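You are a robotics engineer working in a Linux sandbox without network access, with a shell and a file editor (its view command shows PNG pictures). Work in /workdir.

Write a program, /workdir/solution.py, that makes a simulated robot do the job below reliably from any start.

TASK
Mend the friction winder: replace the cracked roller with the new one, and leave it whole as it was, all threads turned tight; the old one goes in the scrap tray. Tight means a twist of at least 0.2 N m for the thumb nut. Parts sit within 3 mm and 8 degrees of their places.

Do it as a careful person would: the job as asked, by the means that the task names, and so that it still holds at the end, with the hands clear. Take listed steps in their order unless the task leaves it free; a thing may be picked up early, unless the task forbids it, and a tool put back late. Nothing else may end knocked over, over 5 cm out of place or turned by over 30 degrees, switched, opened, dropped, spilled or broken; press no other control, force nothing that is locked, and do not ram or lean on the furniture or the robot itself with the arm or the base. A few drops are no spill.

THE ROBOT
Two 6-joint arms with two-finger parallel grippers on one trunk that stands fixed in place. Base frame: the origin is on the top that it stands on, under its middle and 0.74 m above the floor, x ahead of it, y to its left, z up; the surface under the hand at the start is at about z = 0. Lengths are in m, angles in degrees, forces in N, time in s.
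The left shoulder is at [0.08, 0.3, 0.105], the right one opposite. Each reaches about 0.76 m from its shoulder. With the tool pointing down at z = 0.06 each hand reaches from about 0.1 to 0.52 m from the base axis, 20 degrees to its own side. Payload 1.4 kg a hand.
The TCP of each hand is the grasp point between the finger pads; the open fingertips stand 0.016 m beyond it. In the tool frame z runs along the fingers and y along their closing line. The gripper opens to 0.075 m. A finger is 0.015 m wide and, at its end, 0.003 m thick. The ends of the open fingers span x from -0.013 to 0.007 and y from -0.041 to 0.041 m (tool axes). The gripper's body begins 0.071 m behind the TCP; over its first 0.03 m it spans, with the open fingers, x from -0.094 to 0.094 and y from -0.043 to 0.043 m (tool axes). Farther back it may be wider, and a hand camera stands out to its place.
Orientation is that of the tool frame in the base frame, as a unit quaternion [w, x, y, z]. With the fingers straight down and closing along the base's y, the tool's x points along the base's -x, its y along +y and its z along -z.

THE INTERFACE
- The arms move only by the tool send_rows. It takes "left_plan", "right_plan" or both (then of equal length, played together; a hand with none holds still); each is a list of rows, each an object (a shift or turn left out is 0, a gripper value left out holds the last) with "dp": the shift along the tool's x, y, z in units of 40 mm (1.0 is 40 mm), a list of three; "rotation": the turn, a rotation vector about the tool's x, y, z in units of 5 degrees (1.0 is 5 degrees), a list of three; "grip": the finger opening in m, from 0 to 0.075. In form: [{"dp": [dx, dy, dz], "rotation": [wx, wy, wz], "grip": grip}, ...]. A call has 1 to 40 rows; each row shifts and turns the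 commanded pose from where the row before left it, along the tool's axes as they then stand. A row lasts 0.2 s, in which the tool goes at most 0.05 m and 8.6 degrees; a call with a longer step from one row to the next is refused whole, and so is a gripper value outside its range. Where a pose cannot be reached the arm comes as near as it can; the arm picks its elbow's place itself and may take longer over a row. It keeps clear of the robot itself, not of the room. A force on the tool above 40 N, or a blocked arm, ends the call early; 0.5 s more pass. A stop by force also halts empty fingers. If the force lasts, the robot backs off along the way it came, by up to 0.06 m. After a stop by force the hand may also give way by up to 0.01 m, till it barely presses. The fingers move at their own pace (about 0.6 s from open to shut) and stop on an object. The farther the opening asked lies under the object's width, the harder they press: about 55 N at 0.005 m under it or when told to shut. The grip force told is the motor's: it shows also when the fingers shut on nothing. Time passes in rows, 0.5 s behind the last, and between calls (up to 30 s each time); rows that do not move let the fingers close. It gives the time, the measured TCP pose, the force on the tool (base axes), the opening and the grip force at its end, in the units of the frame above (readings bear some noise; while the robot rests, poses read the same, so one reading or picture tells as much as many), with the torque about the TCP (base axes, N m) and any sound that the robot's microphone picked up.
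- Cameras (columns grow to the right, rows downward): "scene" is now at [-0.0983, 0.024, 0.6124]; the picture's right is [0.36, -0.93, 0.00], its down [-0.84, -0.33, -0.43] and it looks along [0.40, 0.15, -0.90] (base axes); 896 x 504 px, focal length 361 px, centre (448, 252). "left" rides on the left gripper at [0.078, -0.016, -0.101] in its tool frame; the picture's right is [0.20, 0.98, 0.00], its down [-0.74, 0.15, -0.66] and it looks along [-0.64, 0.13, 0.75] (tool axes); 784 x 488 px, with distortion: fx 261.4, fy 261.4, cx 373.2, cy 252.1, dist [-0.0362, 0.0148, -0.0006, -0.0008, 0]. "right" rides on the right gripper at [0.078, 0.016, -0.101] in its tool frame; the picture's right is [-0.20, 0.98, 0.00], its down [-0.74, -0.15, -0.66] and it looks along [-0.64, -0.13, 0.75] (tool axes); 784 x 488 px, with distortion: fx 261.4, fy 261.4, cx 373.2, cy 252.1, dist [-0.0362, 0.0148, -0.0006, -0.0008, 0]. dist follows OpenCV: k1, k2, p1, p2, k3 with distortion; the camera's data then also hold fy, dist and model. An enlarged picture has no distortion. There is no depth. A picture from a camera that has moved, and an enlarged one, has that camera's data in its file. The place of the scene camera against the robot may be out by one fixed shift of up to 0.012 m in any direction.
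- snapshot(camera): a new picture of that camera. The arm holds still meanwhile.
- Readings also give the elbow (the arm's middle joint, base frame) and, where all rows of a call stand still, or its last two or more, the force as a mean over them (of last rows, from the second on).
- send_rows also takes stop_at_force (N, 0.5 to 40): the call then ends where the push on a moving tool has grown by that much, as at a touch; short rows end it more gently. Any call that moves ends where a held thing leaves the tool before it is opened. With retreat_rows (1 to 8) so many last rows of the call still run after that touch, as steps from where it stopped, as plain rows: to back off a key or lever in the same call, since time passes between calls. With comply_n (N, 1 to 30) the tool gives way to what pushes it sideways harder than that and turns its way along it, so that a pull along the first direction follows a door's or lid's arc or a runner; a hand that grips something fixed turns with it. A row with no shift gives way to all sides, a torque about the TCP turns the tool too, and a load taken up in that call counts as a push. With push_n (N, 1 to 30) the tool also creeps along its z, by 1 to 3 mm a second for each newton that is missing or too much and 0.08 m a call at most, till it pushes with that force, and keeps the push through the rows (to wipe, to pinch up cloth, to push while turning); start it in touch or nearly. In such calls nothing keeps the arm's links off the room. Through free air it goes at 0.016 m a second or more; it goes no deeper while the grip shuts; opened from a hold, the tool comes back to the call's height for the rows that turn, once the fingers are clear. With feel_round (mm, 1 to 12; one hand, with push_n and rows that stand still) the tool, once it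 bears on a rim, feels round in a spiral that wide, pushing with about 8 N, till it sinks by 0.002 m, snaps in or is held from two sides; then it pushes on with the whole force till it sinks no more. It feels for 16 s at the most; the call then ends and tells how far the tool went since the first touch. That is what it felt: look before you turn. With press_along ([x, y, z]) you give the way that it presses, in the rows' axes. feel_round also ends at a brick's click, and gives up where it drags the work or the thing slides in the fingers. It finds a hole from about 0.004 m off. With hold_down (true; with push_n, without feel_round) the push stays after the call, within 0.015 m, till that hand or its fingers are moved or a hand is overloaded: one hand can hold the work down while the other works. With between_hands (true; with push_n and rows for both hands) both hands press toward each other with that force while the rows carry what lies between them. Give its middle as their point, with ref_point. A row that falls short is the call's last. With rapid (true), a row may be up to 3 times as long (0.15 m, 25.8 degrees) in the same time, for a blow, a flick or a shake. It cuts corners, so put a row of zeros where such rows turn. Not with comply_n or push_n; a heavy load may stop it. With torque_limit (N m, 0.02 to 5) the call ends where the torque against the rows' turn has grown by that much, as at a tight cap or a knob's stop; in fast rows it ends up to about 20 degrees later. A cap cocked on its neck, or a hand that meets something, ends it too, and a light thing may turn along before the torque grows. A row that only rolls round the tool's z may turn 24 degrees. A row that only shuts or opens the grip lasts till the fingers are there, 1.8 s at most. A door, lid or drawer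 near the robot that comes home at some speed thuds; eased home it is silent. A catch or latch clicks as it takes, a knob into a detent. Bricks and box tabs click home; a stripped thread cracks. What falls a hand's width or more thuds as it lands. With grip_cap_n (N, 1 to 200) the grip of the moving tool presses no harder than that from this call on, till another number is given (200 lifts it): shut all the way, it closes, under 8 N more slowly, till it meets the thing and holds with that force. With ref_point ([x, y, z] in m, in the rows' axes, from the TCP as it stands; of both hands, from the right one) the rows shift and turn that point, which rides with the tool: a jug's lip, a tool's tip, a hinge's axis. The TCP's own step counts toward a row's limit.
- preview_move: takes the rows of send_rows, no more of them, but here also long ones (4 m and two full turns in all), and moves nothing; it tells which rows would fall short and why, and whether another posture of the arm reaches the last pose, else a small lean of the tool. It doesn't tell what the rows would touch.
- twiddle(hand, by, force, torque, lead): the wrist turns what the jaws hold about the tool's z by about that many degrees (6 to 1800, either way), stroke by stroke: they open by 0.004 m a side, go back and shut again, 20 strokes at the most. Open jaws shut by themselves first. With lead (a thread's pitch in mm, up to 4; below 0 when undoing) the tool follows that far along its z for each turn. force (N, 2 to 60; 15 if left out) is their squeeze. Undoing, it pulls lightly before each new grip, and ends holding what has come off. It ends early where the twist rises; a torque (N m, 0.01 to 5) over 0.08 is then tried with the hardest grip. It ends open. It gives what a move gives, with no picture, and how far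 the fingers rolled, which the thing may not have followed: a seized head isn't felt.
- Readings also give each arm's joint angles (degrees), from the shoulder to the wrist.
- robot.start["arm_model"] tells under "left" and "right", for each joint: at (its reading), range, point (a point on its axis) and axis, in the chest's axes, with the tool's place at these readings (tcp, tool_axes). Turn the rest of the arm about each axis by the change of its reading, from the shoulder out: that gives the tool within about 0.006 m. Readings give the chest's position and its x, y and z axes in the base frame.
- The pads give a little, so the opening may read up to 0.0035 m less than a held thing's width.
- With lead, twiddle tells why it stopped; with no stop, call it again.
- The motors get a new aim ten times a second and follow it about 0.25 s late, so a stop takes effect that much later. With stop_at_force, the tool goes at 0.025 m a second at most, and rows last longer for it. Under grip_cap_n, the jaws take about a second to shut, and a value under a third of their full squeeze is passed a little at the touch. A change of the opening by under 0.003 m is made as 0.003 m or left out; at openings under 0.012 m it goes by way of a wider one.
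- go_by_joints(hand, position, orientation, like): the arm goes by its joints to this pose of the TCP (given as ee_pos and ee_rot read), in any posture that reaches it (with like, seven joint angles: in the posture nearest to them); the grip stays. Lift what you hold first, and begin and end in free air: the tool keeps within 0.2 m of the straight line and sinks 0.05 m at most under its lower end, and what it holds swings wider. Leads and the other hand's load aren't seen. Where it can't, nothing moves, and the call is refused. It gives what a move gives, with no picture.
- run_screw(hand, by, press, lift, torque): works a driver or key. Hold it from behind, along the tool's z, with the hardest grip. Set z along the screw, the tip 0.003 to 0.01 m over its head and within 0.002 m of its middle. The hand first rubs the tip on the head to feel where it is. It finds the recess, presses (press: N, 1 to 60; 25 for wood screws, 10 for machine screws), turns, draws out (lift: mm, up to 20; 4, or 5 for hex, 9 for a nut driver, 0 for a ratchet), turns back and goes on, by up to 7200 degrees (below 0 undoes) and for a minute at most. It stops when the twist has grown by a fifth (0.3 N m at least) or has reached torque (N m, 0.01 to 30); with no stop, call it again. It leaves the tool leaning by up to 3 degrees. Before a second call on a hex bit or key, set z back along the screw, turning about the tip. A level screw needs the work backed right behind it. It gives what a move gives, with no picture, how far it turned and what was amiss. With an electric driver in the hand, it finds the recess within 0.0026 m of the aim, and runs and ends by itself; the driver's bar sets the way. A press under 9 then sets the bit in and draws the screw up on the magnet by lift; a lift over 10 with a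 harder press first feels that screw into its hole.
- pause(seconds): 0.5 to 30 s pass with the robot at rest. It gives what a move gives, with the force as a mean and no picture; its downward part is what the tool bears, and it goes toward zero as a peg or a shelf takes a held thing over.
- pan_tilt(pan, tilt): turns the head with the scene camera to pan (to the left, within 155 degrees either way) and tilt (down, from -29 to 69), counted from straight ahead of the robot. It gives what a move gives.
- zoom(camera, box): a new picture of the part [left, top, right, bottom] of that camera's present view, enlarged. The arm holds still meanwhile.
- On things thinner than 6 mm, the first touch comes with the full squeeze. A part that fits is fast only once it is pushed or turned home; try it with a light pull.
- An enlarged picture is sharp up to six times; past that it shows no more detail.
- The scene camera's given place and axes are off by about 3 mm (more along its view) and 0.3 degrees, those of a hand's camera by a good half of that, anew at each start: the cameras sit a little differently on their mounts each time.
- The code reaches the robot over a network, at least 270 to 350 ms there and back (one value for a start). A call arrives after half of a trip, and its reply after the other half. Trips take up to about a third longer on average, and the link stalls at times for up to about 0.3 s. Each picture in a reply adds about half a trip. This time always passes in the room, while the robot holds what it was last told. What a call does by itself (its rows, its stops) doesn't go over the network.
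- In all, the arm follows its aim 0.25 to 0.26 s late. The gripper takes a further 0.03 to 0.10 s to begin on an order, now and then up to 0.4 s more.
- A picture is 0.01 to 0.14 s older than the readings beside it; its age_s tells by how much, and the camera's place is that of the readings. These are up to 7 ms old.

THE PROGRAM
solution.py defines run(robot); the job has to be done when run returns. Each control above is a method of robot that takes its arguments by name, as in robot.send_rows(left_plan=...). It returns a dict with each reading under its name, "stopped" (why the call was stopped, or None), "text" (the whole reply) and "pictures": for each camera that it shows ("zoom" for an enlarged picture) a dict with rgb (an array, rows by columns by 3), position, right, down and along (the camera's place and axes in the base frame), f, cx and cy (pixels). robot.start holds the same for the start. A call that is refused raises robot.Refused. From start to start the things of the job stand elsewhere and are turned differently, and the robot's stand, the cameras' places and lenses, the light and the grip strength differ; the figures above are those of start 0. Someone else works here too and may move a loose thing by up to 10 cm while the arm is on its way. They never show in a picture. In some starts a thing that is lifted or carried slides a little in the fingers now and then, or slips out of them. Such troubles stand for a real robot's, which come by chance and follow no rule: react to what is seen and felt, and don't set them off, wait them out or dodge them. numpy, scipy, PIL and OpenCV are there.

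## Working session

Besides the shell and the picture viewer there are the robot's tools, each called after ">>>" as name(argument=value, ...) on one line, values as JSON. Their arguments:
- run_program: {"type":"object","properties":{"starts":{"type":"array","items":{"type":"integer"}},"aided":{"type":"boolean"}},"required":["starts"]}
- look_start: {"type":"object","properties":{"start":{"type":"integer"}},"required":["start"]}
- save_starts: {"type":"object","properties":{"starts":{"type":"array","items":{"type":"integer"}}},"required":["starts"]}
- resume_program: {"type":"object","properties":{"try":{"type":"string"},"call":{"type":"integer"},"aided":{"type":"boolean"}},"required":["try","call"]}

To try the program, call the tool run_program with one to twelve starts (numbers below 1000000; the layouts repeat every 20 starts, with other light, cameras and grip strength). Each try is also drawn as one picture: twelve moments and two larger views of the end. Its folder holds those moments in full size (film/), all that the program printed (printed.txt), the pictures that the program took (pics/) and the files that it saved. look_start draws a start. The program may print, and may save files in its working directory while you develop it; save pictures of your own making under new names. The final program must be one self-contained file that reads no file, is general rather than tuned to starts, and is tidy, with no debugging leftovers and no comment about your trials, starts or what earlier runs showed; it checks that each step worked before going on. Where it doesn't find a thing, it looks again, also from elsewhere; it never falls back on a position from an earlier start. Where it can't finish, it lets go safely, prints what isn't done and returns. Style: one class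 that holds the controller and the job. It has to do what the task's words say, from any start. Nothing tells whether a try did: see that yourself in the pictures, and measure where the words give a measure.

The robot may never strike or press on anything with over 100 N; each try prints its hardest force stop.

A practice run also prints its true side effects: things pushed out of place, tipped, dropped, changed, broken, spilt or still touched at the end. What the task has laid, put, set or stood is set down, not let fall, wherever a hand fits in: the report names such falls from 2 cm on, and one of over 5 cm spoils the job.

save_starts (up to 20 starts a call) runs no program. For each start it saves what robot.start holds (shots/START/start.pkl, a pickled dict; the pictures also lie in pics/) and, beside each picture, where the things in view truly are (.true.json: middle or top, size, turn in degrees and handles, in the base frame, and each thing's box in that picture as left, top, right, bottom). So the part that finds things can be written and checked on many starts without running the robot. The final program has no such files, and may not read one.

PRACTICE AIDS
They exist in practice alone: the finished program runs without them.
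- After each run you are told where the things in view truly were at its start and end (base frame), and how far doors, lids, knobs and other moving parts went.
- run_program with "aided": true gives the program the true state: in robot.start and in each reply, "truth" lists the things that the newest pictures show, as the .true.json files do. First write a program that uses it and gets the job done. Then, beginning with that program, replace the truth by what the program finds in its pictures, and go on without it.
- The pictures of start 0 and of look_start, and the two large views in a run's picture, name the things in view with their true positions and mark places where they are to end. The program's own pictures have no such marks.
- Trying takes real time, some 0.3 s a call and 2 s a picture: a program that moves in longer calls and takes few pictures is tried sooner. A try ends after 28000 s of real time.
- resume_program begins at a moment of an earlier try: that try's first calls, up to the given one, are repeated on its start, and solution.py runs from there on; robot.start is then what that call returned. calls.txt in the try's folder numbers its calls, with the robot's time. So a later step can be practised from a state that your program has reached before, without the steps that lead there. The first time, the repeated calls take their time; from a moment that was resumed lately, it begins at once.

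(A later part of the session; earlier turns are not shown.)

View /tmp/s.png

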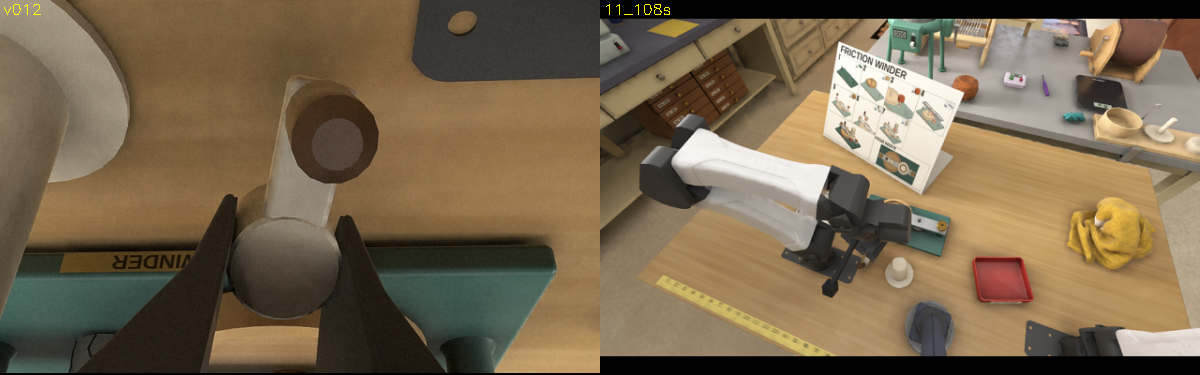

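```bash
cd /workdir; ls; ls src dev runs | head -100; wc -l src/*; cat dev/mk.sh; cat src/a_geom.py
```

```text
__pycache__
dev
pics
runs
shots
solution.py
src
start0
dev:
core.py
e1.py
e2.py
e3.py
kin.py
kin5.pkl
lib0.py
mk.sh
s1.py
s2.py
s3.py
sheet.py
t1.py
t2.py
t3.py
t4.py
t5.py
t6.py
vis0.py
x1.py
x2.py
x3.py
x4.py
x5.py
x6.py
x7.py
y1.py

runs:
002_start0
003_start0
004_start0
005_start0
006_start0
007_start0
008_start0
009_start0
010_start0
011_start0
012_start0
013_start0
013_start3
014_start3
015_start0
016_start0
017_start1
017_start11
017_start14
017_start16
017_start2
017_start7

src:
a_geom.py
b_parts.py
c_ctl.py
d_move.py
e_see.py
f_job.py
z_dev.py
  330 src/a_geom.py
   55 src/b_parts.py
  110 src/c_ctl.py
  127 src/d_move.py
  138 src/e_see.py
  301 src/f_job.py
   89 src/z_dev.py
 1150 total
#!/bin/bash
cd /workdir; cat src/[a-y]_*.py src/z_dev.py dev/$1.py > solution.py; cat src/[a-y]_*.py src/z_dev.py > dev/core.py; python3 -m py_compile solution.py
from functools import cache
from itertools import islice
from types import SimpleNamespace

import cv2
import numpy as np
from numpy.linalg import inv, norm
from scipy.spatial import ConvexHull, cKDTree
from scipy.spatial.transform import Rotation

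# ---------------------------------------------------------------- rigid poses


def pose(shift=(0, 0, 0), turn=(0, 0, 0)):
    """A 4 x 4 pose from a shift and a rotation vector."""
    matrix = np.eye(4)
    matrix[:3, :3] = cv2.Rodrigues(np.radians(np.asarray(turn, float)))[0]
    matrix[:3, 3] = shift
    return matrix


def frame(axes, origin):
    """The pose that has these (rounded) axes and this origin."""
    left, _, right = np.linalg.svd(np.transpose(axes))
    matrix = pose(origin)
    matrix[:3, :3] = left @ right
    return matrix


def twist(matrix):
    """The shift and the rotation vector of a pose, as six numbers."""
    return np.r_[matrix[:3, 3], Rotation.from_matrix(matrix[:3, :3]).as_rotvec(degrees=True)]


def offset(start, end):
    """The shift and the turn, in world axes, that lead from one pose to another."""
    return np.r_[end[:3, 3] - start[:3, 3], twist(end @ inv(start))[3:]]


def nudged(matrix, change):
    """The pose shifted, and turned about its own origin, along the world's axes."""
    result = pose(turn=change[3:]) @ matrix
    result[:3, 3] = matrix[:3, 3] + change[:3]
    return result


def raised(matrix, height):
    return pose((0, 0, height)) @ matrix


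def place(matrix, points):
    return np.asarray(points, float) @ matrix[:3, :3].T + matrix[:3, 3]


def heading(matrix):
    """The turn of a pose about the vertical, going by its y axis."""
    return np.degrees(np.arctan2(-matrix[0, 1], matrix[1, 1]))


def lean(matrix):
    """The angle between a pose's z axis and the vertical."""
    return np.degrees(np.arccos(np.clip(matrix[2, 2], -1, 1)))


def upright(position, yaw=0.0):
    return pose(position, (0, 0, yaw))


def downward(position, yaw, pitch=0.0):
    """A tool pose with the fingers down, looking along yaw, the tips tilted ahead by pitch."""
    return upright(position, yaw) @ pose(turn=(0, 180 - pitch, 0))


def wrapped(angle, period=360.0):
    return (angle + period / 2) % period - period / 2


# ---------------------------------------------------------------- shapes


def skin(hull):
    """Points spread over the faces of a convex hull."""
    random = np.random.default_rng(0)
    faces = hull[ConvexHull(hull).simplices]
    areas = norm(np.cross(faces[:, 1] - faces[:, 0], faces[:, 2] - faces[:, 0]), axis=1) / 2
    faces = faces[random.choice(len(faces), 30 + min(int(areas.sum() / 15), 500), p=areas / areas.sum())]
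    return np.vstack([hull, np.einsum("nk,nkd->nd", random.dirichlet([0.5] * 3, len(faces)), faces)])


def shape(*pieces):
    """Joins pieces to a shape: rings, lines and flanks show as edges, hulls hide things."""
    joined = {key: [item for piece in pieces for item in piece.get(key, [])]
              for key in ("rings", "lines", "flanks", "hulls")}
    return SimpleNamespace(planes=[np.unique(ConvexHull(hull).equations.round(5), axis=0)
                                   for hull in joined["hulls"]],
                           cloud=np.vstack([skin(hull) for hull in joined["hulls"]]),
                           corners=np.vstack(joined["hulls"]), **joined)


def turned(profile, y=0.0, rings=()):
    """A round piece from its (height, radius) profile, with the rings that show on it."""
    around = np.linspace(0, 2 * np.pi, 20, endpoint=False)
    steps = [(low, high) for low, high in zip(profile, profile[1:]) if high[0] > low[0]]
    return {"rings": [(y, z, radius) for z, radius in rings],
            "flanks": [(y, *low, *high) for low, high in steps],
            "hulls": [np.vstack([np.c_[radius * np.cos(around), y + radius * np.sin(around),
                                       np.full(20, z)] for z, radius in step]) for step in steps]}


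def block(x_range, y_range, z_range, edges_at=()):
    """A box with its outline showing at the given heights."""
    outline = [(x_range[i], y_range[j]) for i, j in ((0, 0), (1, 0), (1, 1), (0, 1))]
    return {"lines": [((*outline[i - 1], z), (*outline[i], z)) for z in edges_at for i in range(4)],
            "hulls": [np.array([(*corner, z) for corner in outline for z in z_range], float)]}


@cache
def gripper_shape(width):
    """The fingers, the gripper's body and its camera at this opening, in tool axes."""
    pieces = [block((-90, 5), (-60, 60), (-100, -66)), block((82, 100), (-40, 40), (-125, -104))]
    for side in (1, -1):
        def at(x, thickness, z):
            return np.array([x, side * (width / 2 + thickness), z])
        front, heel, back = at(7, 0, 16), at(-5.4, 0, 16), at(-41.6, 1.6, -25)
        tip, knee, root = at(7, 3.0, 16), at(7, 7.8, -10.9), at(7, 23.4, -48)
        pieces.append({"lines": [(a + 0.1 * (b - a), b + 0.1 * (a - b)) for a, b in
                                 ((front, heel), (heel, back), (tip, knee), (knee, root))] + [(front, tip)],
                       "hulls": [np.array([front, heel, tip, knee, at(-5.4, 3, 16), at(7, 1, -10.9),
                                           at(-29, 1, -10.9), at(-29, 7, -10.9)]),
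                                 np.array([knee, at(7, 1, -10.9), at(-29, 1, -10.9), at(-29, 7, -10.9),
                                           at(7, 2, -68), at(7, 32, -68), at(-80, 2, -68), at(-80, 25, -68)])]})
    return shape(*pieces)


def edge_points(form, eye, spacing):
    """Points on the edges of a shape as seen from eye, and the edges' directions there."""
    lines = [np.array(line, float) for line in form.lines]
    for y, z0, r0, z1, r1 in form.flanks:
        sight = (r0 + (r1 - r0) * (eye[2] - z0) / (z1 - z0)) / np.hypot(eye[0], eye[1] - y)
        if abs(sight) < 1:
            for angle in np.arctan2(eye[1] - y, eye[0]) + np.array([1, -1]) * np.arccos(sight):
                lines.append(np.array([(r * np.cos(angle), y + r * np.sin(angle), z)
                                       for z, r in ((z0, r0), (z1, r1))]))
    points, ways = [], []
    for start, end in lines:
        count = max(1, int(norm(end - start) / spacing))
        points.append(start + np.outer((np.arange(count) + 0.5) / count, end - start))
        ways.append(np.tile((end - start) / norm(end - start), (count, 1)))
    for y, z, radius in form.rings:
        angle = np.linspace(0, 2 * np.pi, max(16, int(2 * np.pi * radius / spacing)), endpoint=False)
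        points.append(np.c_[radius * np.cos(angle), y + radius * np.sin(angle), np.full(len(angle), z)])
        ways.append(np.c_[-np.sin(angle), np.cos(angle), 0 * angle])
    return np.vstack(points), np.vstack(ways)


def hidden(things, eye, points):
    """Which of the points one of the things hides from eye."""
    result = np.zeros(len(points), bool)
    for thing in things:
        local = place(inv(thing.pose), points)
        rays = place(inv(thing.pose), eye) - local
        for planes in thing.shape.planes:
            depth = -(local @ planes[:, :3].T + planes[:, 3] + getattr(thing, "margin", 0.15))
            rate = rays @ planes[:, :3].T
            crossing = depth / np.where(np.abs(rate) < 1e-9, 1e-9, rate)
            result |= (np.where(rate < 0, crossing, 0).max(1).clip(0)
                       < np.where(rate >= 0, crossing, 1).min(1).clip(None, 1))
    return result


# ---------------------------------------------------------------- pictures


def pixels(view, points):
    """Where world points lie in the picture."""
    local = (np.asarray(points, float) - view.pose[:3, 3]) @ view.pose[:3, :3]
    return local[..., :2] / np.maximum(local[..., 2:], 1.0) * view.f + view.centre


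def on_level(view, spots, height):
    """The world points at this height that lie at these pixels."""
    spots = np.atleast_2d(spots)
    rays = np.c_[(spots - view.centre) / view.f, np.ones(len(spots))] @ view.pose[:3, :3].T
    return view.pose[:3, 3] + rays * (height - view.pose[2, 3]) / np.minimum(rays[:, 2:], -0.05)


def in_picture(view, spots, border=5):
    return np.all((spots >= border) & (spots < np.array(view.size) - border), axis=-1)


def visible_edges(view, things, others, spacing):
    """The world points and directions of the things' edges that show in the picture."""
    eye = view.pose[:3, 3]
    found = [(thing.pose, *edge_points(thing.shape, place(inv(thing.pose), eye), spacing)) for thing in things]
    points = np.vstack([place(at, local) for at, local, _ in found])
    ways = np.vstack([way @ at[:3, :3].T for at, _, way in found])
    shown = in_picture(view, pixels(view, points))
    shown[shown] = ~hidden(things + others, eye, points[shown])
    return points[shown], ways[shown]


def edge_normals(view, points, ways):
    along = pixels(view, points + 0.1 * ways) - pixels(view, points)
    return along[..., ::-1] * (1, -1) / (norm(along, axis=-1, keepdims=True) + 1e-9)


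def edge_offsets(view, spots, normals, blur):
    """How far along each normal the picture's edge lies, and how sure that is (0 to 1)."""
    steps = np.arange(-int(3 * blur) - 2, int(3 * blur) + 2.1, 0.5)
    grid = spots[:, None] + steps[None, :, None] * normals[:, None]
    along = (normals[:, ::-1] * (1, -1))[:, None]
    profile = sum(cv2.remap(view.smooth, (grid + side * along).astype(np.float32), None, cv2.INTER_LINEAR,
                            borderMode=cv2.BORDER_REPLICATE) for side in (-1.5, 0, 1.5)) / 3
    slope = norm(profile[:, 2:] - profile[:, :-2], axis=2)
    before, middle, after = slope[:, :-2], slope[:, 1:-1], slope[:, 2:]
    distance = steps[2:-2] + 0.25 * (before - after) / np.minimum(before - 2 * middle + after, -1e-6)
    peak = (middle > before) & (middle >= after) & (middle > 3.5)
    weight = peak * np.minimum(middle / 14, 1) * np.exp(-0.5 * (distance / blur) ** 2)
    total = weight.sum(1)
    return (weight * distance).sum(1) / (total + 1e-9), np.minimum(total, 1)


def align(view, things, others, pivot, spread, start=None, blurs=(5, 3.5, 2.5, 1.7, 1.2, 1, 1), spacing=1.5):
    """Moves the things as one till their edges lie on the picture's.

    spread is how far they may shift along and turn about the pivot's axes. Returns that
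    motion in the world, the share of the edges that was found, and the number of edge points.
    """
    change = np.zeros(6) if start is None else np.array(start, float)
    for stage, blur in enumerate(blurs):
        if stage % 2 == 0:
            motion = pivot @ pose(change[:3], change[3:]) @ inv(pivot)
            moved = [SimpleNamespace(shape=thing.shape, pose=motion @ thing.pose) for thing in things]
            points, ways = visible_edges(view, moved, others, spacing)
            if len(points) < 12:
                return SimpleNamespace(motion=np.eye(4), change=change, score=0.0, count=0)
            back = inv(motion @ pivot)
            local, ways = place(back, points), ways @ back[:3, :3].T
        for _ in range(2):
            at = pivot @ pose(change[:3], change[3:])
            spots = pixels(view, place(at, local))
            normals = edge_normals(view, place(at, local), ways @ at[:3, :3].T)
            error, sure = edge_offsets(view, spots, normals, blur)
            trials = [pivot @ pose(tried[:3], tried[3:]) for tried in change + 0.01 * np.eye(6)]
            slopes = np.array([((pixels(view, place(trial, local)) - spots) * normals).sum(1) / 0.01
                               for trial in trials])
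            weighted = slopes * sure / (1.5 * blur) ** 2
            prior = 1 / np.square(spread)
            change += np.linalg.solve(weighted @ slopes.T + np.diag(prior), weighted @ error - prior * change)
    return SimpleNamespace(motion=pivot @ pose(change[:3], change[3:]) @ inv(pivot), change=change,
                           score=float(sure.mean()), count=len(sure))


def edge_maps(view, blur):
    """For eight edge directions: how near each pixel is to such an edge (0 to 1)."""
    across, down = (cv2.Sobel(view.smooth, cv2.CV_32F, *order) / 8 for order in ((1, 0), (0, 1)))
    whole = np.sqrt((across ** 2 + down ** 2).sum(2))
    maps = []
    for angle in np.arange(8) * np.pi / 8:
        slope = norm(across * np.float32(np.cos(angle)) + down * np.float32(np.sin(angle)), axis=2)
        strength = np.clip((slope - 3) / 10, 0, 1) * (slope > 0.92 * whole)
        maps.append(cv2.GaussianBlur(cv2.dilate(strength, np.ones((blur, blur))), (0, 0), blur / 3))
    return np.array(maps)


def search(view, things, others, pivot, spread, blur=7, draws=12000, keep=6):
    """Like align, but tries many starts first, for things whose place is only roughly known."""
    points, ways = visible_edges(view, things, others, 1.5)
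    if len(points) < 12:
        return align(view, things, others, pivot, spread)
    random = np.random.default_rng(0)
    chosen = random.permutation(len(points))[:140]
    local = place(inv(pivot), points[chosen])
    ends = place(inv(pivot), points[chosen] + 0.1 * ways[chosen])
    maps = edge_maps(view, blur)

    def scores(changes):
        turns = Rotation.from_rotvec(changes[:, 3:], degrees=True).as_matrix().transpose(0, 2, 1)
        spots, next_spots = (pixels(view, place(pivot, source @ turns + changes[:, None, :3]))
                             for source in (local, ends))
        along = next_spots - spots
        direction = np.rint(np.arctan2(-along[..., 0], along[..., 1]) * 8 / np.pi).astype(int) % 8
        index = np.clip(np.rint(spots).astype(int), 0, np.array(view.size) - 1)
        return (maps[direction, index[..., 1], index[..., 0]] * in_picture(view, spots)).mean(1)

    changes = random.normal(size=(draws, 6)) * spread
    merit = np.concatenate([scores(batch) for batch in np.array_split(changes, 1 + draws // 3000)])
    best = changes[np.argsort(-merit)[:60]]
    for scale in (0.2, 0.12, 0.07, 0.04):
        trials = best[:, None] + random.normal(size=(len(best), 50, 6)) * spread * scale
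        trials[:, 0] = best
        merit = scores(trials.reshape(-1, 6)).reshape(len(best), 50)
        best = trials[np.arange(len(best)), merit.argmax(1)]
    fits = [align(view, things, others, pivot, spread, start, blurs=(3.5, 2.5, 1.7, 1.2, 1))
            for start in best[np.argsort(-merit.max(1))[:keep]]]
    most = max(fit.count for fit in fits)
    return max(fits, key=lambda fit: fit.score * min(1.0, fit.count / (0.8 * most + 1)))



def tints(view, height=0.0):
    """The picture on the TABLE grid at this height, as log red and blue to green, and log green.

    They are counted from the table's own values, which takes out the light and the camera's cast.
    """
    spots = pixels(view, TABLE + (0, 0, height))
    red, green, blue = np.moveaxis(cv2.remap(view.smooth, spots.astype(np.float32), None, cv2.INTER_LINEAR), -1, 0) + 4
    values = np.log(np.stack([red / green, blue / green, green]))
    wood = in_picture(view, spots) & (values[0] > 0.08) & (values[0] < 0.45) & (values[1] < -0.18) & (values[2] > 4)
    return np.where(in_picture(view, spots), values - np.median(values[:, wood], axis=1)[:, None, None], np.nan)


def patches(mask, gap, least):
    """The poses of the larger patches of a mask on the TABLE grid, with y along their longer side."""
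    closed = cv2.morphologyEx(cv2.morphologyEx(mask.astype(np.uint8), cv2.MORPH_OPEN, np.ones((2, 2))),
                              cv2.MORPH_CLOSE, np.ones((gap // CELL, gap // CELL)))
    count, labels, stats, _ = cv2.connectedComponentsWithStats(closed)
    found = []
    for label in sorted(range(1, count), key=lambda label: -stats[label, cv2.CC_STAT_AREA]):
        if stats[label, cv2.CC_STAT_AREA] * CELL ** 2 >= least:
            centre, sides, angle = cv2.minAreaRect(TABLE[labels == label][:, :2].astype(np.float32))
            found.append(SimpleNamespace(pose=upright((*centre, 0), angle + 90 * (sides[0] > sides[1])),
                                         sides=sorted(sides)))
    return found


def cells(points):
    """The indices on the TABLE grid of the cells that these points lie over."""
    index = np.rint((np.asarray(points)[..., :2] - TABLE[0, 0, :2]) / CELL).astype(int)
    return tuple(np.moveaxis(np.clip(index, 0, np.array(TABLE.shape[:2]) - 1), -1, 0))
```

```bash
cd /workdir; cat src/b_parts.py src/c_ctl.py
```

```text
# ---------------------------------------------------------------- the things

CELL = 2
TABLE = np.stack(np.meshgrid(np.arange(0, 560, CELL), np.arange(-500, 640, CELL), 0.0, indexing="ij"), -1)[:, :, 0]

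STUD_Y, SHAFT_Y, PIN_Y = 102.0, 30.0, -43.5
STUD_TOP, SHAFT_TOP, PIN_TOP = 58.0, 66.0, 64.0
BASE = shape(block((-57.6, 57.6), (-119.4, 119.4), (0, 12.4), [12.4]),
             *[turned([(12, 9), (40, 9), (40, 3), (STUD_TOP, 3)], y) for y in (STUD_Y, -STUD_Y)],
             turned([(12, 4), (PIN_TOP, 4)], PIN_Y))
WHEEL = shape(turned([(0, 55), (17, 55), (17, 7), (52, 7)], rings=[(17, 55), (17, 47.8)]))
BAR = shape(block((-15, 15), (-116, 116), (0, 8), [0, 8]))
NUT = shape(turned([(0, 9), (5, 9), (5, 12.8), (15, 12.8), (16, 12)], rings=[(16, 12), (16, 2.9)]))
CONE = shape(turned([(0, 34), (3.8, 34), (3.8, 20), (71, 18), (74, 15)], rings=[(3.8, 34), (74, 15)]))
CRANK = shape(turned([(0, 13), (25.3, 13)], rings=[(25.3, 12.9)]), block((-7, 7), (12, 41), (18, 25)),
              turned([(25, 6.5), (50, 6.5), (53, 4.1)], 34.3, rings=[(53, 4.1)]))
ROLLER = shape(turned([(0, 18), (20.5, 18), (22, 16.5)], rings=[(22, 16.5), (22, 7), (22, 4.5), (0, 18)]))
TRAY = shape(*[block(x, y, (0, 28)) for x, y in (((-50, -47), (-60, 60)), ((47, 50), (-60, 60)),
                                                 ((-50, 50), (-60, -57)), ((-50, 50), (57, 60)))])
TRAY_FLOOR = 4.0
STAND = np.vstack([place(pose((x, y, z)), shape(turned([(0, radius), (50, radius)])).cloud)
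                   for x, y, radius, top in ((10, 0, 50, 350), (60, 300, 45, 100), (60, -300, 45, 100))
                   for z in range(0, top, 50)])
PITCH, THREAD = 1.0, 6.0
TWIST = 0.36
OPENING = 15.0


def resting(form, turn):
    """The pose of a shape that lies on the table, turned so."""
    return raised(pose(turn=turn), -place(pose(turn=turn), form.corners)[:, 2].min())


def kind(form, seat, peg=0.0, contact=(0, 0, 0), width=0.0, spins=range(0, 360, 15), tilt=0, lies=(0, 0, 0)):
    """What is known of a part.

    seat is its place on the winder and peg the height that its foot has to clear to come off.
    The fingertips take it at contact, where it is width wide, looking along one of the spins and
    best with this tilt. Set down on the table it comes to lie turned by lies.
    """
    return dict(shape=form, seat=pose(seat), rise=peg - seat[2], contact=contact, width=width, spins=spins,
                tilt=tilt, rest=resting(form, lies))


KINDS = {"base": kind(BASE, (0, 0, 0)),
         "wheel": kind(WHEEL, (0, SHAFT_Y, 14)),
         "cone": kind(CONE, (0, PIN_Y, 49), PIN_TOP, (0, 0, 45), 37),
         "crank": kind(CRANK, (0, SHAFT_Y, 50), SHAFT_TOP, (0, 0, 14), 25, [-90], -15, (-34, 0, 0)),
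         "crank-end nut": kind(NUT, (0, STUD_Y, 48), STUD_TOP, (0, 0, 8.5), 24.5),
         "cone-end nut": kind(NUT, (0, -STUD_Y, 48), STUD_TOP, (0, 0, 8.5), 24.5),
         "bar": kind(BAR, (0, 0, 40), SHAFT_TOP, (0, -4, 6.5), 29.5, [-90, 90]),
         "cracked roller": kind(ROLLER, (0, PIN_Y, 14), PIN_TOP, (0, 0, 14), 35),
         "new roller": kind(ROLLER, (0, PIN_Y, 14), PIN_TOP, (0, 0, 14), 35)}


JOINTS = [0, 1, 3, 4, 5, 6]
# An arm's errors: its joints' zeros, its stand against the winder, its tool, and its joints' passing play.
ERROR_SPREAD = np.r_[[1.5, 1.5, 1.5, 3, 3, 3], [12, 12, 10, 0.8, 0.8, 1],
                     [1.5, 1.5, 1.5, 0.3, 0.3, 0.3], [0.1, 0.1, 0.1, 0.2, 0.2, 0.2]]
CREEP = np.r_[np.zeros(6), [0.15, 0.15, 0, 0, 0, 0.05], np.zeros(12)]
SIGHT_SPREAD = np.array([0.1, 0.1, 0.1, 0.06, 0.06, 0.06])


class Mender:
    def __init__(self, robot):
        self.robot = robot
        self.hands = {name: self.new_hand(name) for name in ("left", "right")}
        self.hand = self.hands["left"]
        self.read(robot.start)
        for hand in self.hands.values():
            hand.command = hand.reading
        self.parts = {}
        self.held = None
        self.winder = np.eye(4)
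        self.head = self.head_error = np.eye(4)
        self.walls = np.zeros((0, 3))
        self.bare = None

    # ------------------------------------------------------------ the arms' model

    def new_hand(self, name):
        start = self.robot.start
        model, chest = start["arm_model"][name], 1000 * np.array(start["chest position"])
        axes = np.array(model["axis"])[JOINTS]
        tool = frame(model["tool_axes"], chest + 1000 * np.array(model["tcp"]))
        camera = self.camera_pose(start["pictures"][name])
        mount = inv(frame(model["tool_axes"], 1000 * np.array(start[name + "_ee_pos"]))) @ camera
        return SimpleNamespace(
            name=name, zero=np.array(model["at"])[JOINTS], limits=np.array(model["range"])[JOINTS].T,
            points=chest + 1000 * np.array(model["point"])[JOINTS], axes=axes / norm(axes, axis=1)[:, None],
            tool=tool, stated_mount=mount, mount=mount, errors=np.zeros(24),
            doubt=np.diag(ERROR_SPREAD ** 2), seen_at=np.zeros(6))

    @staticmethod
    def camera_pose(picture):
        return frame([picture["right"], picture["down"], picture["along"]], 1000 * np.array(picture["position"]))

    def chain(self, angles):
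        """The tool's pose at these joint angles, and how it moves with each of them."""
        hand, matrix, points, axes = self.hand, np.eye(4), [], []
        for point, axis, angle in zip(hand.points, hand.axes, angles - hand.zero):
            points.append(place(matrix, point))
            axes.append(matrix[:3, :3] @ axis)
            joint = pose(turn=axis * angle)
            joint[:3, 3] = point - joint[:3, :3] @ point
            matrix = matrix @ joint
        matrix = matrix @ hand.tool
        return matrix, np.c_[np.radians(np.cross(axes, matrix[:3, 3] - np.array(points))), axes].T

    def solve(self, target, guess=None):
        """The joint angles that put the model's tool at target."""
        if guess is None:
            reach = target[:2, 3] - self.hand.points[0, :2]
            bearing = np.degrees(np.arctan2(reach[1], reach[0]))
            roll = wrapped(heading(target) - bearing)
            guess = np.array([bearing * self.hand.axes[0, 2], 5, 105, 70, 90, roll * self.hand.axes[5, 2]])
        angles = np.array(guess, float)
        for _ in range(30):
            matrix, slopes = self.chain(angles)
            error = offset(matrix, target)
            if norm(error) < 0.01:
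                return angles
            step = np.linalg.solve(slopes.T @ slopes + 1e-4 * np.eye(6), slopes.T @ error)
            angles += step * min(1.0, 20 / np.abs(step).max())
        return None

    def true_pose(self, reading=None):
        """Where the tool truly is when it reads so."""
        angles = self.solve(self.hand.reading if reading is None else reading, self.hand.angles)
        return self.pose_at(angles, self.hand.errors)

    def pose_at(self, angles, errors):
        return (self.winder @ pose(errors[6:9], errors[9:12]) @ inv(self.winder)
                @ self.chain(angles + errors[:6] + errors[18:])[0] @ pose(errors[12:15], errors[15:18]))

    def angles_for(self, target, guess=None):
        """The joint readings at which the tool is truly at target, or None."""
        errors = self.hand.errors
        angles = self.solve(self.winder @ inv(pose(errors[6:9], errors[9:12])) @ inv(self.winder) @ target
                            @ inv(pose(errors[12:15], errors[15:18])), guess)
        return None if angles is None else angles - errors[:6] - errors[18:]

    def room(self, target):
        """By how many degrees the joints stay off their ends with the tool at target."""
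        angles = self.angles_for(target)
        return -90.0 if angles is None else min((angles - self.hand.limits[0]).min(),
                                                (self.hand.limits[1] - angles).min())

    def learn(self, reading, seen):
        """Updates the arm's errors (a Kalman step) from a true tool pose that the hand's camera gave."""
        hand = self.hand
        angles = self.solve(reading, hand.angles)
        kept = np.r_[np.ones(18), np.full(6, np.exp(-0.2 - np.abs(angles - hand.seen_at).max() / 30))]
        prior = errors = hand.errors * kept
        doubt = hand.doubt * np.outer(kept, kept) + np.diag(ERROR_SPREAD ** 2 * (1 - kept ** 2) + CREEP ** 2)
        for _ in range(3):
            expected = self.pose_at(angles, errors)
            slopes = np.array([offset(expected, self.pose_at(angles, tried)) / 0.01
                               for tried in errors + 0.01 * np.eye(24)]).T
            gain = doubt @ slopes.T @ inv(slopes @ doubt @ slopes.T + np.diag(SIGHT_SPREAD ** 2))
            errors = prior + gain @ (offset(expected, seen) + slopes @ (errors - prior))
        hand.errors, hand.doubt, hand.seen_at = errors, doubt - gain @ slopes @ doubt, angles
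```

```bash
cd /workdir; cat src/d_move.py src/e_see.py
```

```text
    # ------------------------------------------------------------ moving

    def read(self, reply):
        for name, hand in self.hands.items():
            w, x, y, z = reply[name + "_ee_rot"]
            hand.reading = pose(1000 * np.array(reply[name + "_ee_pos"]),
                                Rotation.from_quat([x, y, z, w]).as_rotvec(degrees=True))
            hand.angles = np.array(reply[name + "_joint angles"])[JOINTS]
            hand.width = 1000 * reply[name + "_gripper_width"]
            hand.twist = reply[name + "_wrist_torque"][2]
        self.reply = reply
        return reply

    def send(self, commands, grip=None, **options):
        """Leads the commanded pose through these poses, one row each. Returns why it stopped early."""
        hand = self.hand
        for first in range(0, len(commands), 40):
            rows = []
            for command in commands[first:first + 40]:
                step = twist(inv(hand.command) @ command)
                rows.append({"dp": (step[:3] / 40).tolist(), "rotation": (step[3:] / 5).tolist()})
                hand.command = command
            if grip is not None and first == 0:
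                rows[0]["grip"] = float(np.clip(grip, 0, 75)) / 1000
            reply = self.read(self.robot.send_rows(**{hand.name + "_plan": rows}, **options))
            stopped = reply["stopped"] or ("out of reach" if "out of reach" in reply["text"] else None)
            if stopped:
                hand.command = hand.reading
            if self.held and hand.width < 0.6 * self.held.width:
                raise LookupError(f"the {self.held.name} has left the fingers")
            if stopped:
                return stopped
        return None

    def lines(self, targets, stride):
        """The commands that take the tool along straight lines through these true poses."""
        commands = [self.hand.command]
        for target in targets:
            angles = self.angles_for(target)
            if angles is None:
                raise RuntimeError("a pose is out of the arm's reach")
            start = commands[-1]
            change = offset(start, self.chain(angles)[0])
            count = int(np.ceil(max(norm(change[:3]) / stride, norm(change[3:]) / 8.2, 1e-6)))
            commands += [nudged(start, change * i / count) for i in range(1, count + 1)]
        return commands[1:]

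    def strain(self, *targets, stride=4.0, **options):
        """Commands the tool through these poses, against whatever holds it back."""
        return self.send(self.lines(targets, stride), **options)

    def move(self, *targets, stride=25.0, **options):
        """Moves through free air. The soft joints end off the command, so the next move counts from the reading."""
        stopped = self.strain(*targets, stride=stride, **options)
        if stopped or norm(self.lag()[:3]) > 9:
            raise RuntimeError(f"the {self.hand.name} hand was held up: {stopped or 'it met something'}")
        self.hand.command = self.hand.reading

    def settle(self, target, within):
        """Repeats a short move till the soft joints have got the tool there."""
        for _ in range(5):
            error = offset(self.true_pose(), target)
            if norm(error[:3] * (1, 1, 0.6)) < within and norm(error[3:]) < within:
                return
            self.move(target, stride=4.0)

    def lag(self):
        """How far the command lies beyond the tool: the joints press with about 0.8 N for each mm of it."""
        return offset(self.hand.reading, self.hand.command)

    def grip(self, width):
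        self.send([self.hand.command] * 2, width)

    # ------------------------------------------------------------ planning

    def obstacles(self, *skipped):
        """The surfaces of all that the hand must keep off, ready for distance queries."""
        return cKDTree(np.vstack([self.walls, STAND] + [
            place(part.pose, part.shape.cloud) for part in self.parts.values()
            if part.state != "lost" and not any(part is other for other in (self.held, *skipped))]))

    @staticmethod
    def gap(obstacles, points):
        return min(30.0, obstacles.query(points, distance_upper_bound=30)[0].min())

    def ease(self, tool, width, obstacles, rise):
        """How well the hand fits in at this pose and can go up from it; from 1 on it has all the room it needs."""
        points = place(tool, gripper_shape(round(width)).cloud)
        merit = min(self.gap(obstacles, points) / 10, 1 + (points[:, 2].min() - 0.5) / 3)
        for height in (0, rise):
            merit = min(merit, self.room(raised(tool, height)) / 5) if merit > 0.2 else merit
        return merit

    def lifted(self, tool, height):
        """The tool's pose at this height, leant outward as far as the arm needs to get there."""
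        reach = tool[:2, 3] - self.hand.points[0, :2]
        for angle in range(0, 60, 5):
            tried = nudged(tool, np.r_[0, 0, height - tool[2, 3], np.array([reach[1], -reach[0], 0]) * angle / norm(reach)])
            if self.room(tried) > 2:
                return tried
        raise RuntimeError(f"a place is out of the {self.hand.name} arm's reach")

    def travel(self, target, grip=None):
        """Goes up, across and down to target, no higher than it takes to clear everything."""
        hand, start, obstacles = self.hand, self.true_pose(), self.obstacles()
        points = np.vstack([gripper_shape(round(width)).cloud[::2] for width in (hand.width, grip or hand.width)]
                           + ([place(self.held.in_hand, self.held.shape.cloud)] if self.held else []))
        best = None
        for height in max(start[2, 3], target[2, 3]) + np.arange(0, 170, 8):
            ends = [self.angles_for(self.lifted(end, height)) for end in (start, target)]
            count = 1 + int(max(np.abs(ends[1] - ends[0]).max() / 6, norm(offset(start, target)[:2]) / 12))
            path = [self.pose_at(angles, hand.errors) for angles in np.linspace(*ends, count + 1)]
            clear = min(min(self.gap(obstacles, place(tool, points)), place(tool, points)[:, 2].min()) for tool in path)
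            if best is None or clear > best[0] + 1:
                best = clear, path
            if clear >= 11:
                break
        if best[0] < 4:
            raise RuntimeError("there is no clear way for the hand")
        self.move(*best[1][:-1:2], best[1][-1], target, stride=30.0, grip=grip)

    def withdraw(self):
        """Takes the hand up and out to its own side, clear of the work and of the scene camera's view."""
        side = np.sign(self.hand.points[0, 1])
        self.move(self.lifted(self.true_pose(), self.true_pose()[2, 3] + 45))
        self.travel(downward((*(self.hand.points[0, :2] + (60, 230 * side)), 170), 75 * side))

    # ------------------------------------------------------------ seeing

    def picture(self, camera, points=None, margin=10, least=200):
        """A picture without distortion, enlarged to show these world points."""
        whole = self.robot.start["pictures"][camera]
        size = np.array(whole["rgb"].shape[1::-1])
        low, high = 0 * size, size
        if points is not None:
            at = self.head_error @ self.head if camera == "scene" else self.true_pose() @ self.hand.mount
            spots = np.clip(pixels(SimpleNamespace(pose=at, f=whole["f"], centre=(whole["cx"], whole["cy"])), points), 0, size)
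            half = np.minimum(np.maximum(np.ptp(spots, axis=0) / 2 + margin, size * least / size[0] / 2), size / 2)
            middle = np.clip((spots.min(0) + spots.max(0)) / 2, half, size - half)
            low, high = middle - half, middle + half
        shot = self.robot.zoom(camera=camera, box=[int(value) for value in (*low, *high)])["pictures"]["zoom"]
        view = SimpleNamespace(size=shot["rgb"].shape[1::-1], f=shot["f"], centre=np.array([shot["cx"], shot["cy"]]),
                               smooth=cv2.GaussianBlur(shot["rgb"].astype(np.float32), (0, 0), 0.8))
        if camera == "scene":
            self.head = self.camera_pose(shot)
            view.pose, view.gripper = self.head_error @ self.head, []
        else:
            view.reading = self.camera_pose(shot) @ inv(self.hand.stated_mount)
            self.put_camera(view, self.true_pose(view.reading))
        return view

    def put_camera(self, view, tool):
        """Sets the hand's pose in one of its pictures, and with it that of what it holds."""
        view.tool, view.pose = tool, tool @ self.hand.mount
        view.gripper = [SimpleNamespace(shape=gripper_shape(round(self.hand.width)), pose=tool, margin=-0.8)]
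        if self.held:
            self.held.pose = tool @ self.held.in_hand

    def hiding(self, view, things):
        """All else that may hide the things in a picture."""
        return view.gripper + [part for part in self.parts.values()
                               if part.state != "lost" and not any(part is thing for thing in things)]

    def find_fingers(self):
        """Measures where the hand's camera sits against the fingers."""
        hand, form = self.hand, gripper_shape(self.hand.width)
        view = self.picture(hand.name, place(self.true_pose(), np.vstack(form.hulls[2::2])), 35)
        fit = search(view, [SimpleNamespace(shape=form, pose=view.tool)], [], view.tool,
                     np.array([2.5, 2.5, 2.5, 0.1, 0.1, 0.1]), draws=2000)
        if fit.score > 0.4:
            hand.mount = inv(pose(fit.change[:3], fit.change[3:])) @ hand.mount
        return fit.score > 0.4

    def take_bearings(self, rough=False):
        """Looks at the winder with the hand's camera and corrects the arm's model by it."""
        fixed = [part for part in self.parts.values() if part.state == "seated"]
        view = self.picture(self.hand.name, np.vstack([place(part.pose, part.shape.corners) for part in fixed]),
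                            40 if rough else 8, 330)
        others = self.hiding(view, fixed)
        if rough:
            fit = search(view, fixed, others, view.tool, np.array([9, 9, 7, 3, 3, 3.0]), blur=9, draws=30000)
        else:
            fit = align(view, fixed, others, view.tool, np.array([2, 2, 2, 0.7, 0.7, 0.7]))
            if fit.score < 0.6:
                fit = search(view, fixed, others, view.tool, np.array([4, 4, 3, 1, 1, 1.5]))
        if fit.score > 0.5 and fit.count > 250:
            self.put_camera(view, inv(fit.motion) @ view.tool)
            self.learn(view.reading, view.tool)
            return True
        return False

    def locate(self, part, spread=(4, 4, 1.5, 1, 1, 3)):
        """Looks for a part with the hand's camera near where it is expected."""
        view = self.picture(self.hand.name, place(part.pose, part.shape.corners), 45)
        pivot = pose(place(part.pose, part.contact))
        fit = search(view, [part], self.hiding(view, [part]), pivot, np.array(spread, float), draws=4000)
        if fit.score > 0.5:
            part.pose = fit.motion @ part.pose
        return fit.score > 0.5

    def check_grasp(self):
        """Measures how the held part sits in the fingers. Returns how far it is from where it was thought."""
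        part = self.held
        view = self.picture(self.hand.name, place(self.true_pose() @ part.in_hand, part.shape.corners), 25, 260)
        others, pivot = self.hiding(view, [part]), view.tool @ pose((0, 0, 11))
        fit = align(view, [part], others, pivot, np.array([1.2, 0.8, 0.8, 0.7, 1.2, 0.7]))
        if fit.score < 0.65:
            wider = search(view, [part], others, pivot, np.array([4, 1, 4, 1.5, 8, 1.5]))
            fit = wider if wider.score > fit.score + 0.08 else fit
        if fit.score > 0.4:
            part.pose = fit.motion @ part.pose
            part.in_hand = inv(view.tool) @ part.pose
        return norm(fit.change)

    def survey(self):
        """Finds the winder, the scrap tray and the bare table with the scene camera."""
        for pan, tilt in ((20, 55), (0, 62), (35, 48), (-20, 55)):
            self.read(self.robot.pan_tilt(pan=pan, tilt=tilt))
            view = self.picture("scene")
            if (self.parts or self.find_winder(view)) and self.find_tray(view):
                break
        else:
            raise RuntimeError("the winder and the scrap tray weren't both found")
        view.pose = self.head_error @ self.head
        red, blue, green = np.abs(tints(view))
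        taken = cv2.morphologyEx(1 - ((red < 0.09) & (blue < 0.15) & (green < 0.5)).astype(np.uint8),
                                 cv2.MORPH_OPEN, np.ones((3, 3)))
        self.bare = CELL * cv2.distanceTransform(np.pad(1 - taken, 1), cv2.DIST_L2, 5)[1:-1, 1:-1]
        labels = cv2.connectedComponents(taken * (TABLE[..., 0] > self.winder[0, 3] + 80) * np.isfinite(red))[1]
        tall = np.isin(labels, labels[-1][labels[-1] > 0]).astype(np.uint8)
        rim = TABLE[tall > cv2.erode(tall, np.ones((3, 3)))][::3]
        self.walls = np.vstack([rim + (0, 0, height) for height in range(0, 200, 10)])

    def find_winder(self, overview):
        """Finds the winder by its teal plate, and fits the whole of it to an enlarged picture."""
        red, blue, _ = tints(overview, 12)
        for patch in patches((red < -0.36) & (blue < 0.45), 50, 4000)[:3]:
            view = self.picture("scene", place(patch.pose, BASE.corners * 1.25))
            fits = []
            for guess in (patch.pose, patch.pose @ pose(turn=(0, 0, 180))):
                things = [SimpleNamespace(shape=known["shape"], pose=guess @ known["seat"])
                          for name, known in KINDS.items() if name != "new roller"]
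                fit = search(view, things, [], guess, np.array([6, 8, 7, 0.3, 0.3, 3]), keep=3)
                fits.append((fit.score, fit.motion @ guess))
            score, found = max(fits, key=lambda entry: entry[0])
            if score > 0.6:
                self.winder = upright((*found[:2, 3], 0), heading(found))
                self.head_error = self.winder @ inv(found)
                overview.pose = self.head_error @ self.head
                for name, known in KINDS.items():
                    seat = self.winder @ known["seat"]
                    self.parts[name] = SimpleNamespace(**{**known, "name": name, "seat": seat, "pose": seat,
                                                          "state": "lost" if name == "new roller" else "seated"})
                return True
        return False

    def find_tray(self, view):
        """Finds the scrap tray, the one large red thing."""
        red, blue, _ = tints(view, 16)
        for patch in patches((red > 0.35) & (blue > 0.08), 30, 4000):
            if 85 < patch.sides[0] < 135 and 105 < patch.sides[1] < 155:
                self.parts["scrap tray"] = SimpleNamespace(name="scrap tray", shape=TRAY, pose=patch.pose, state="loose")
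                return True
        return False
```

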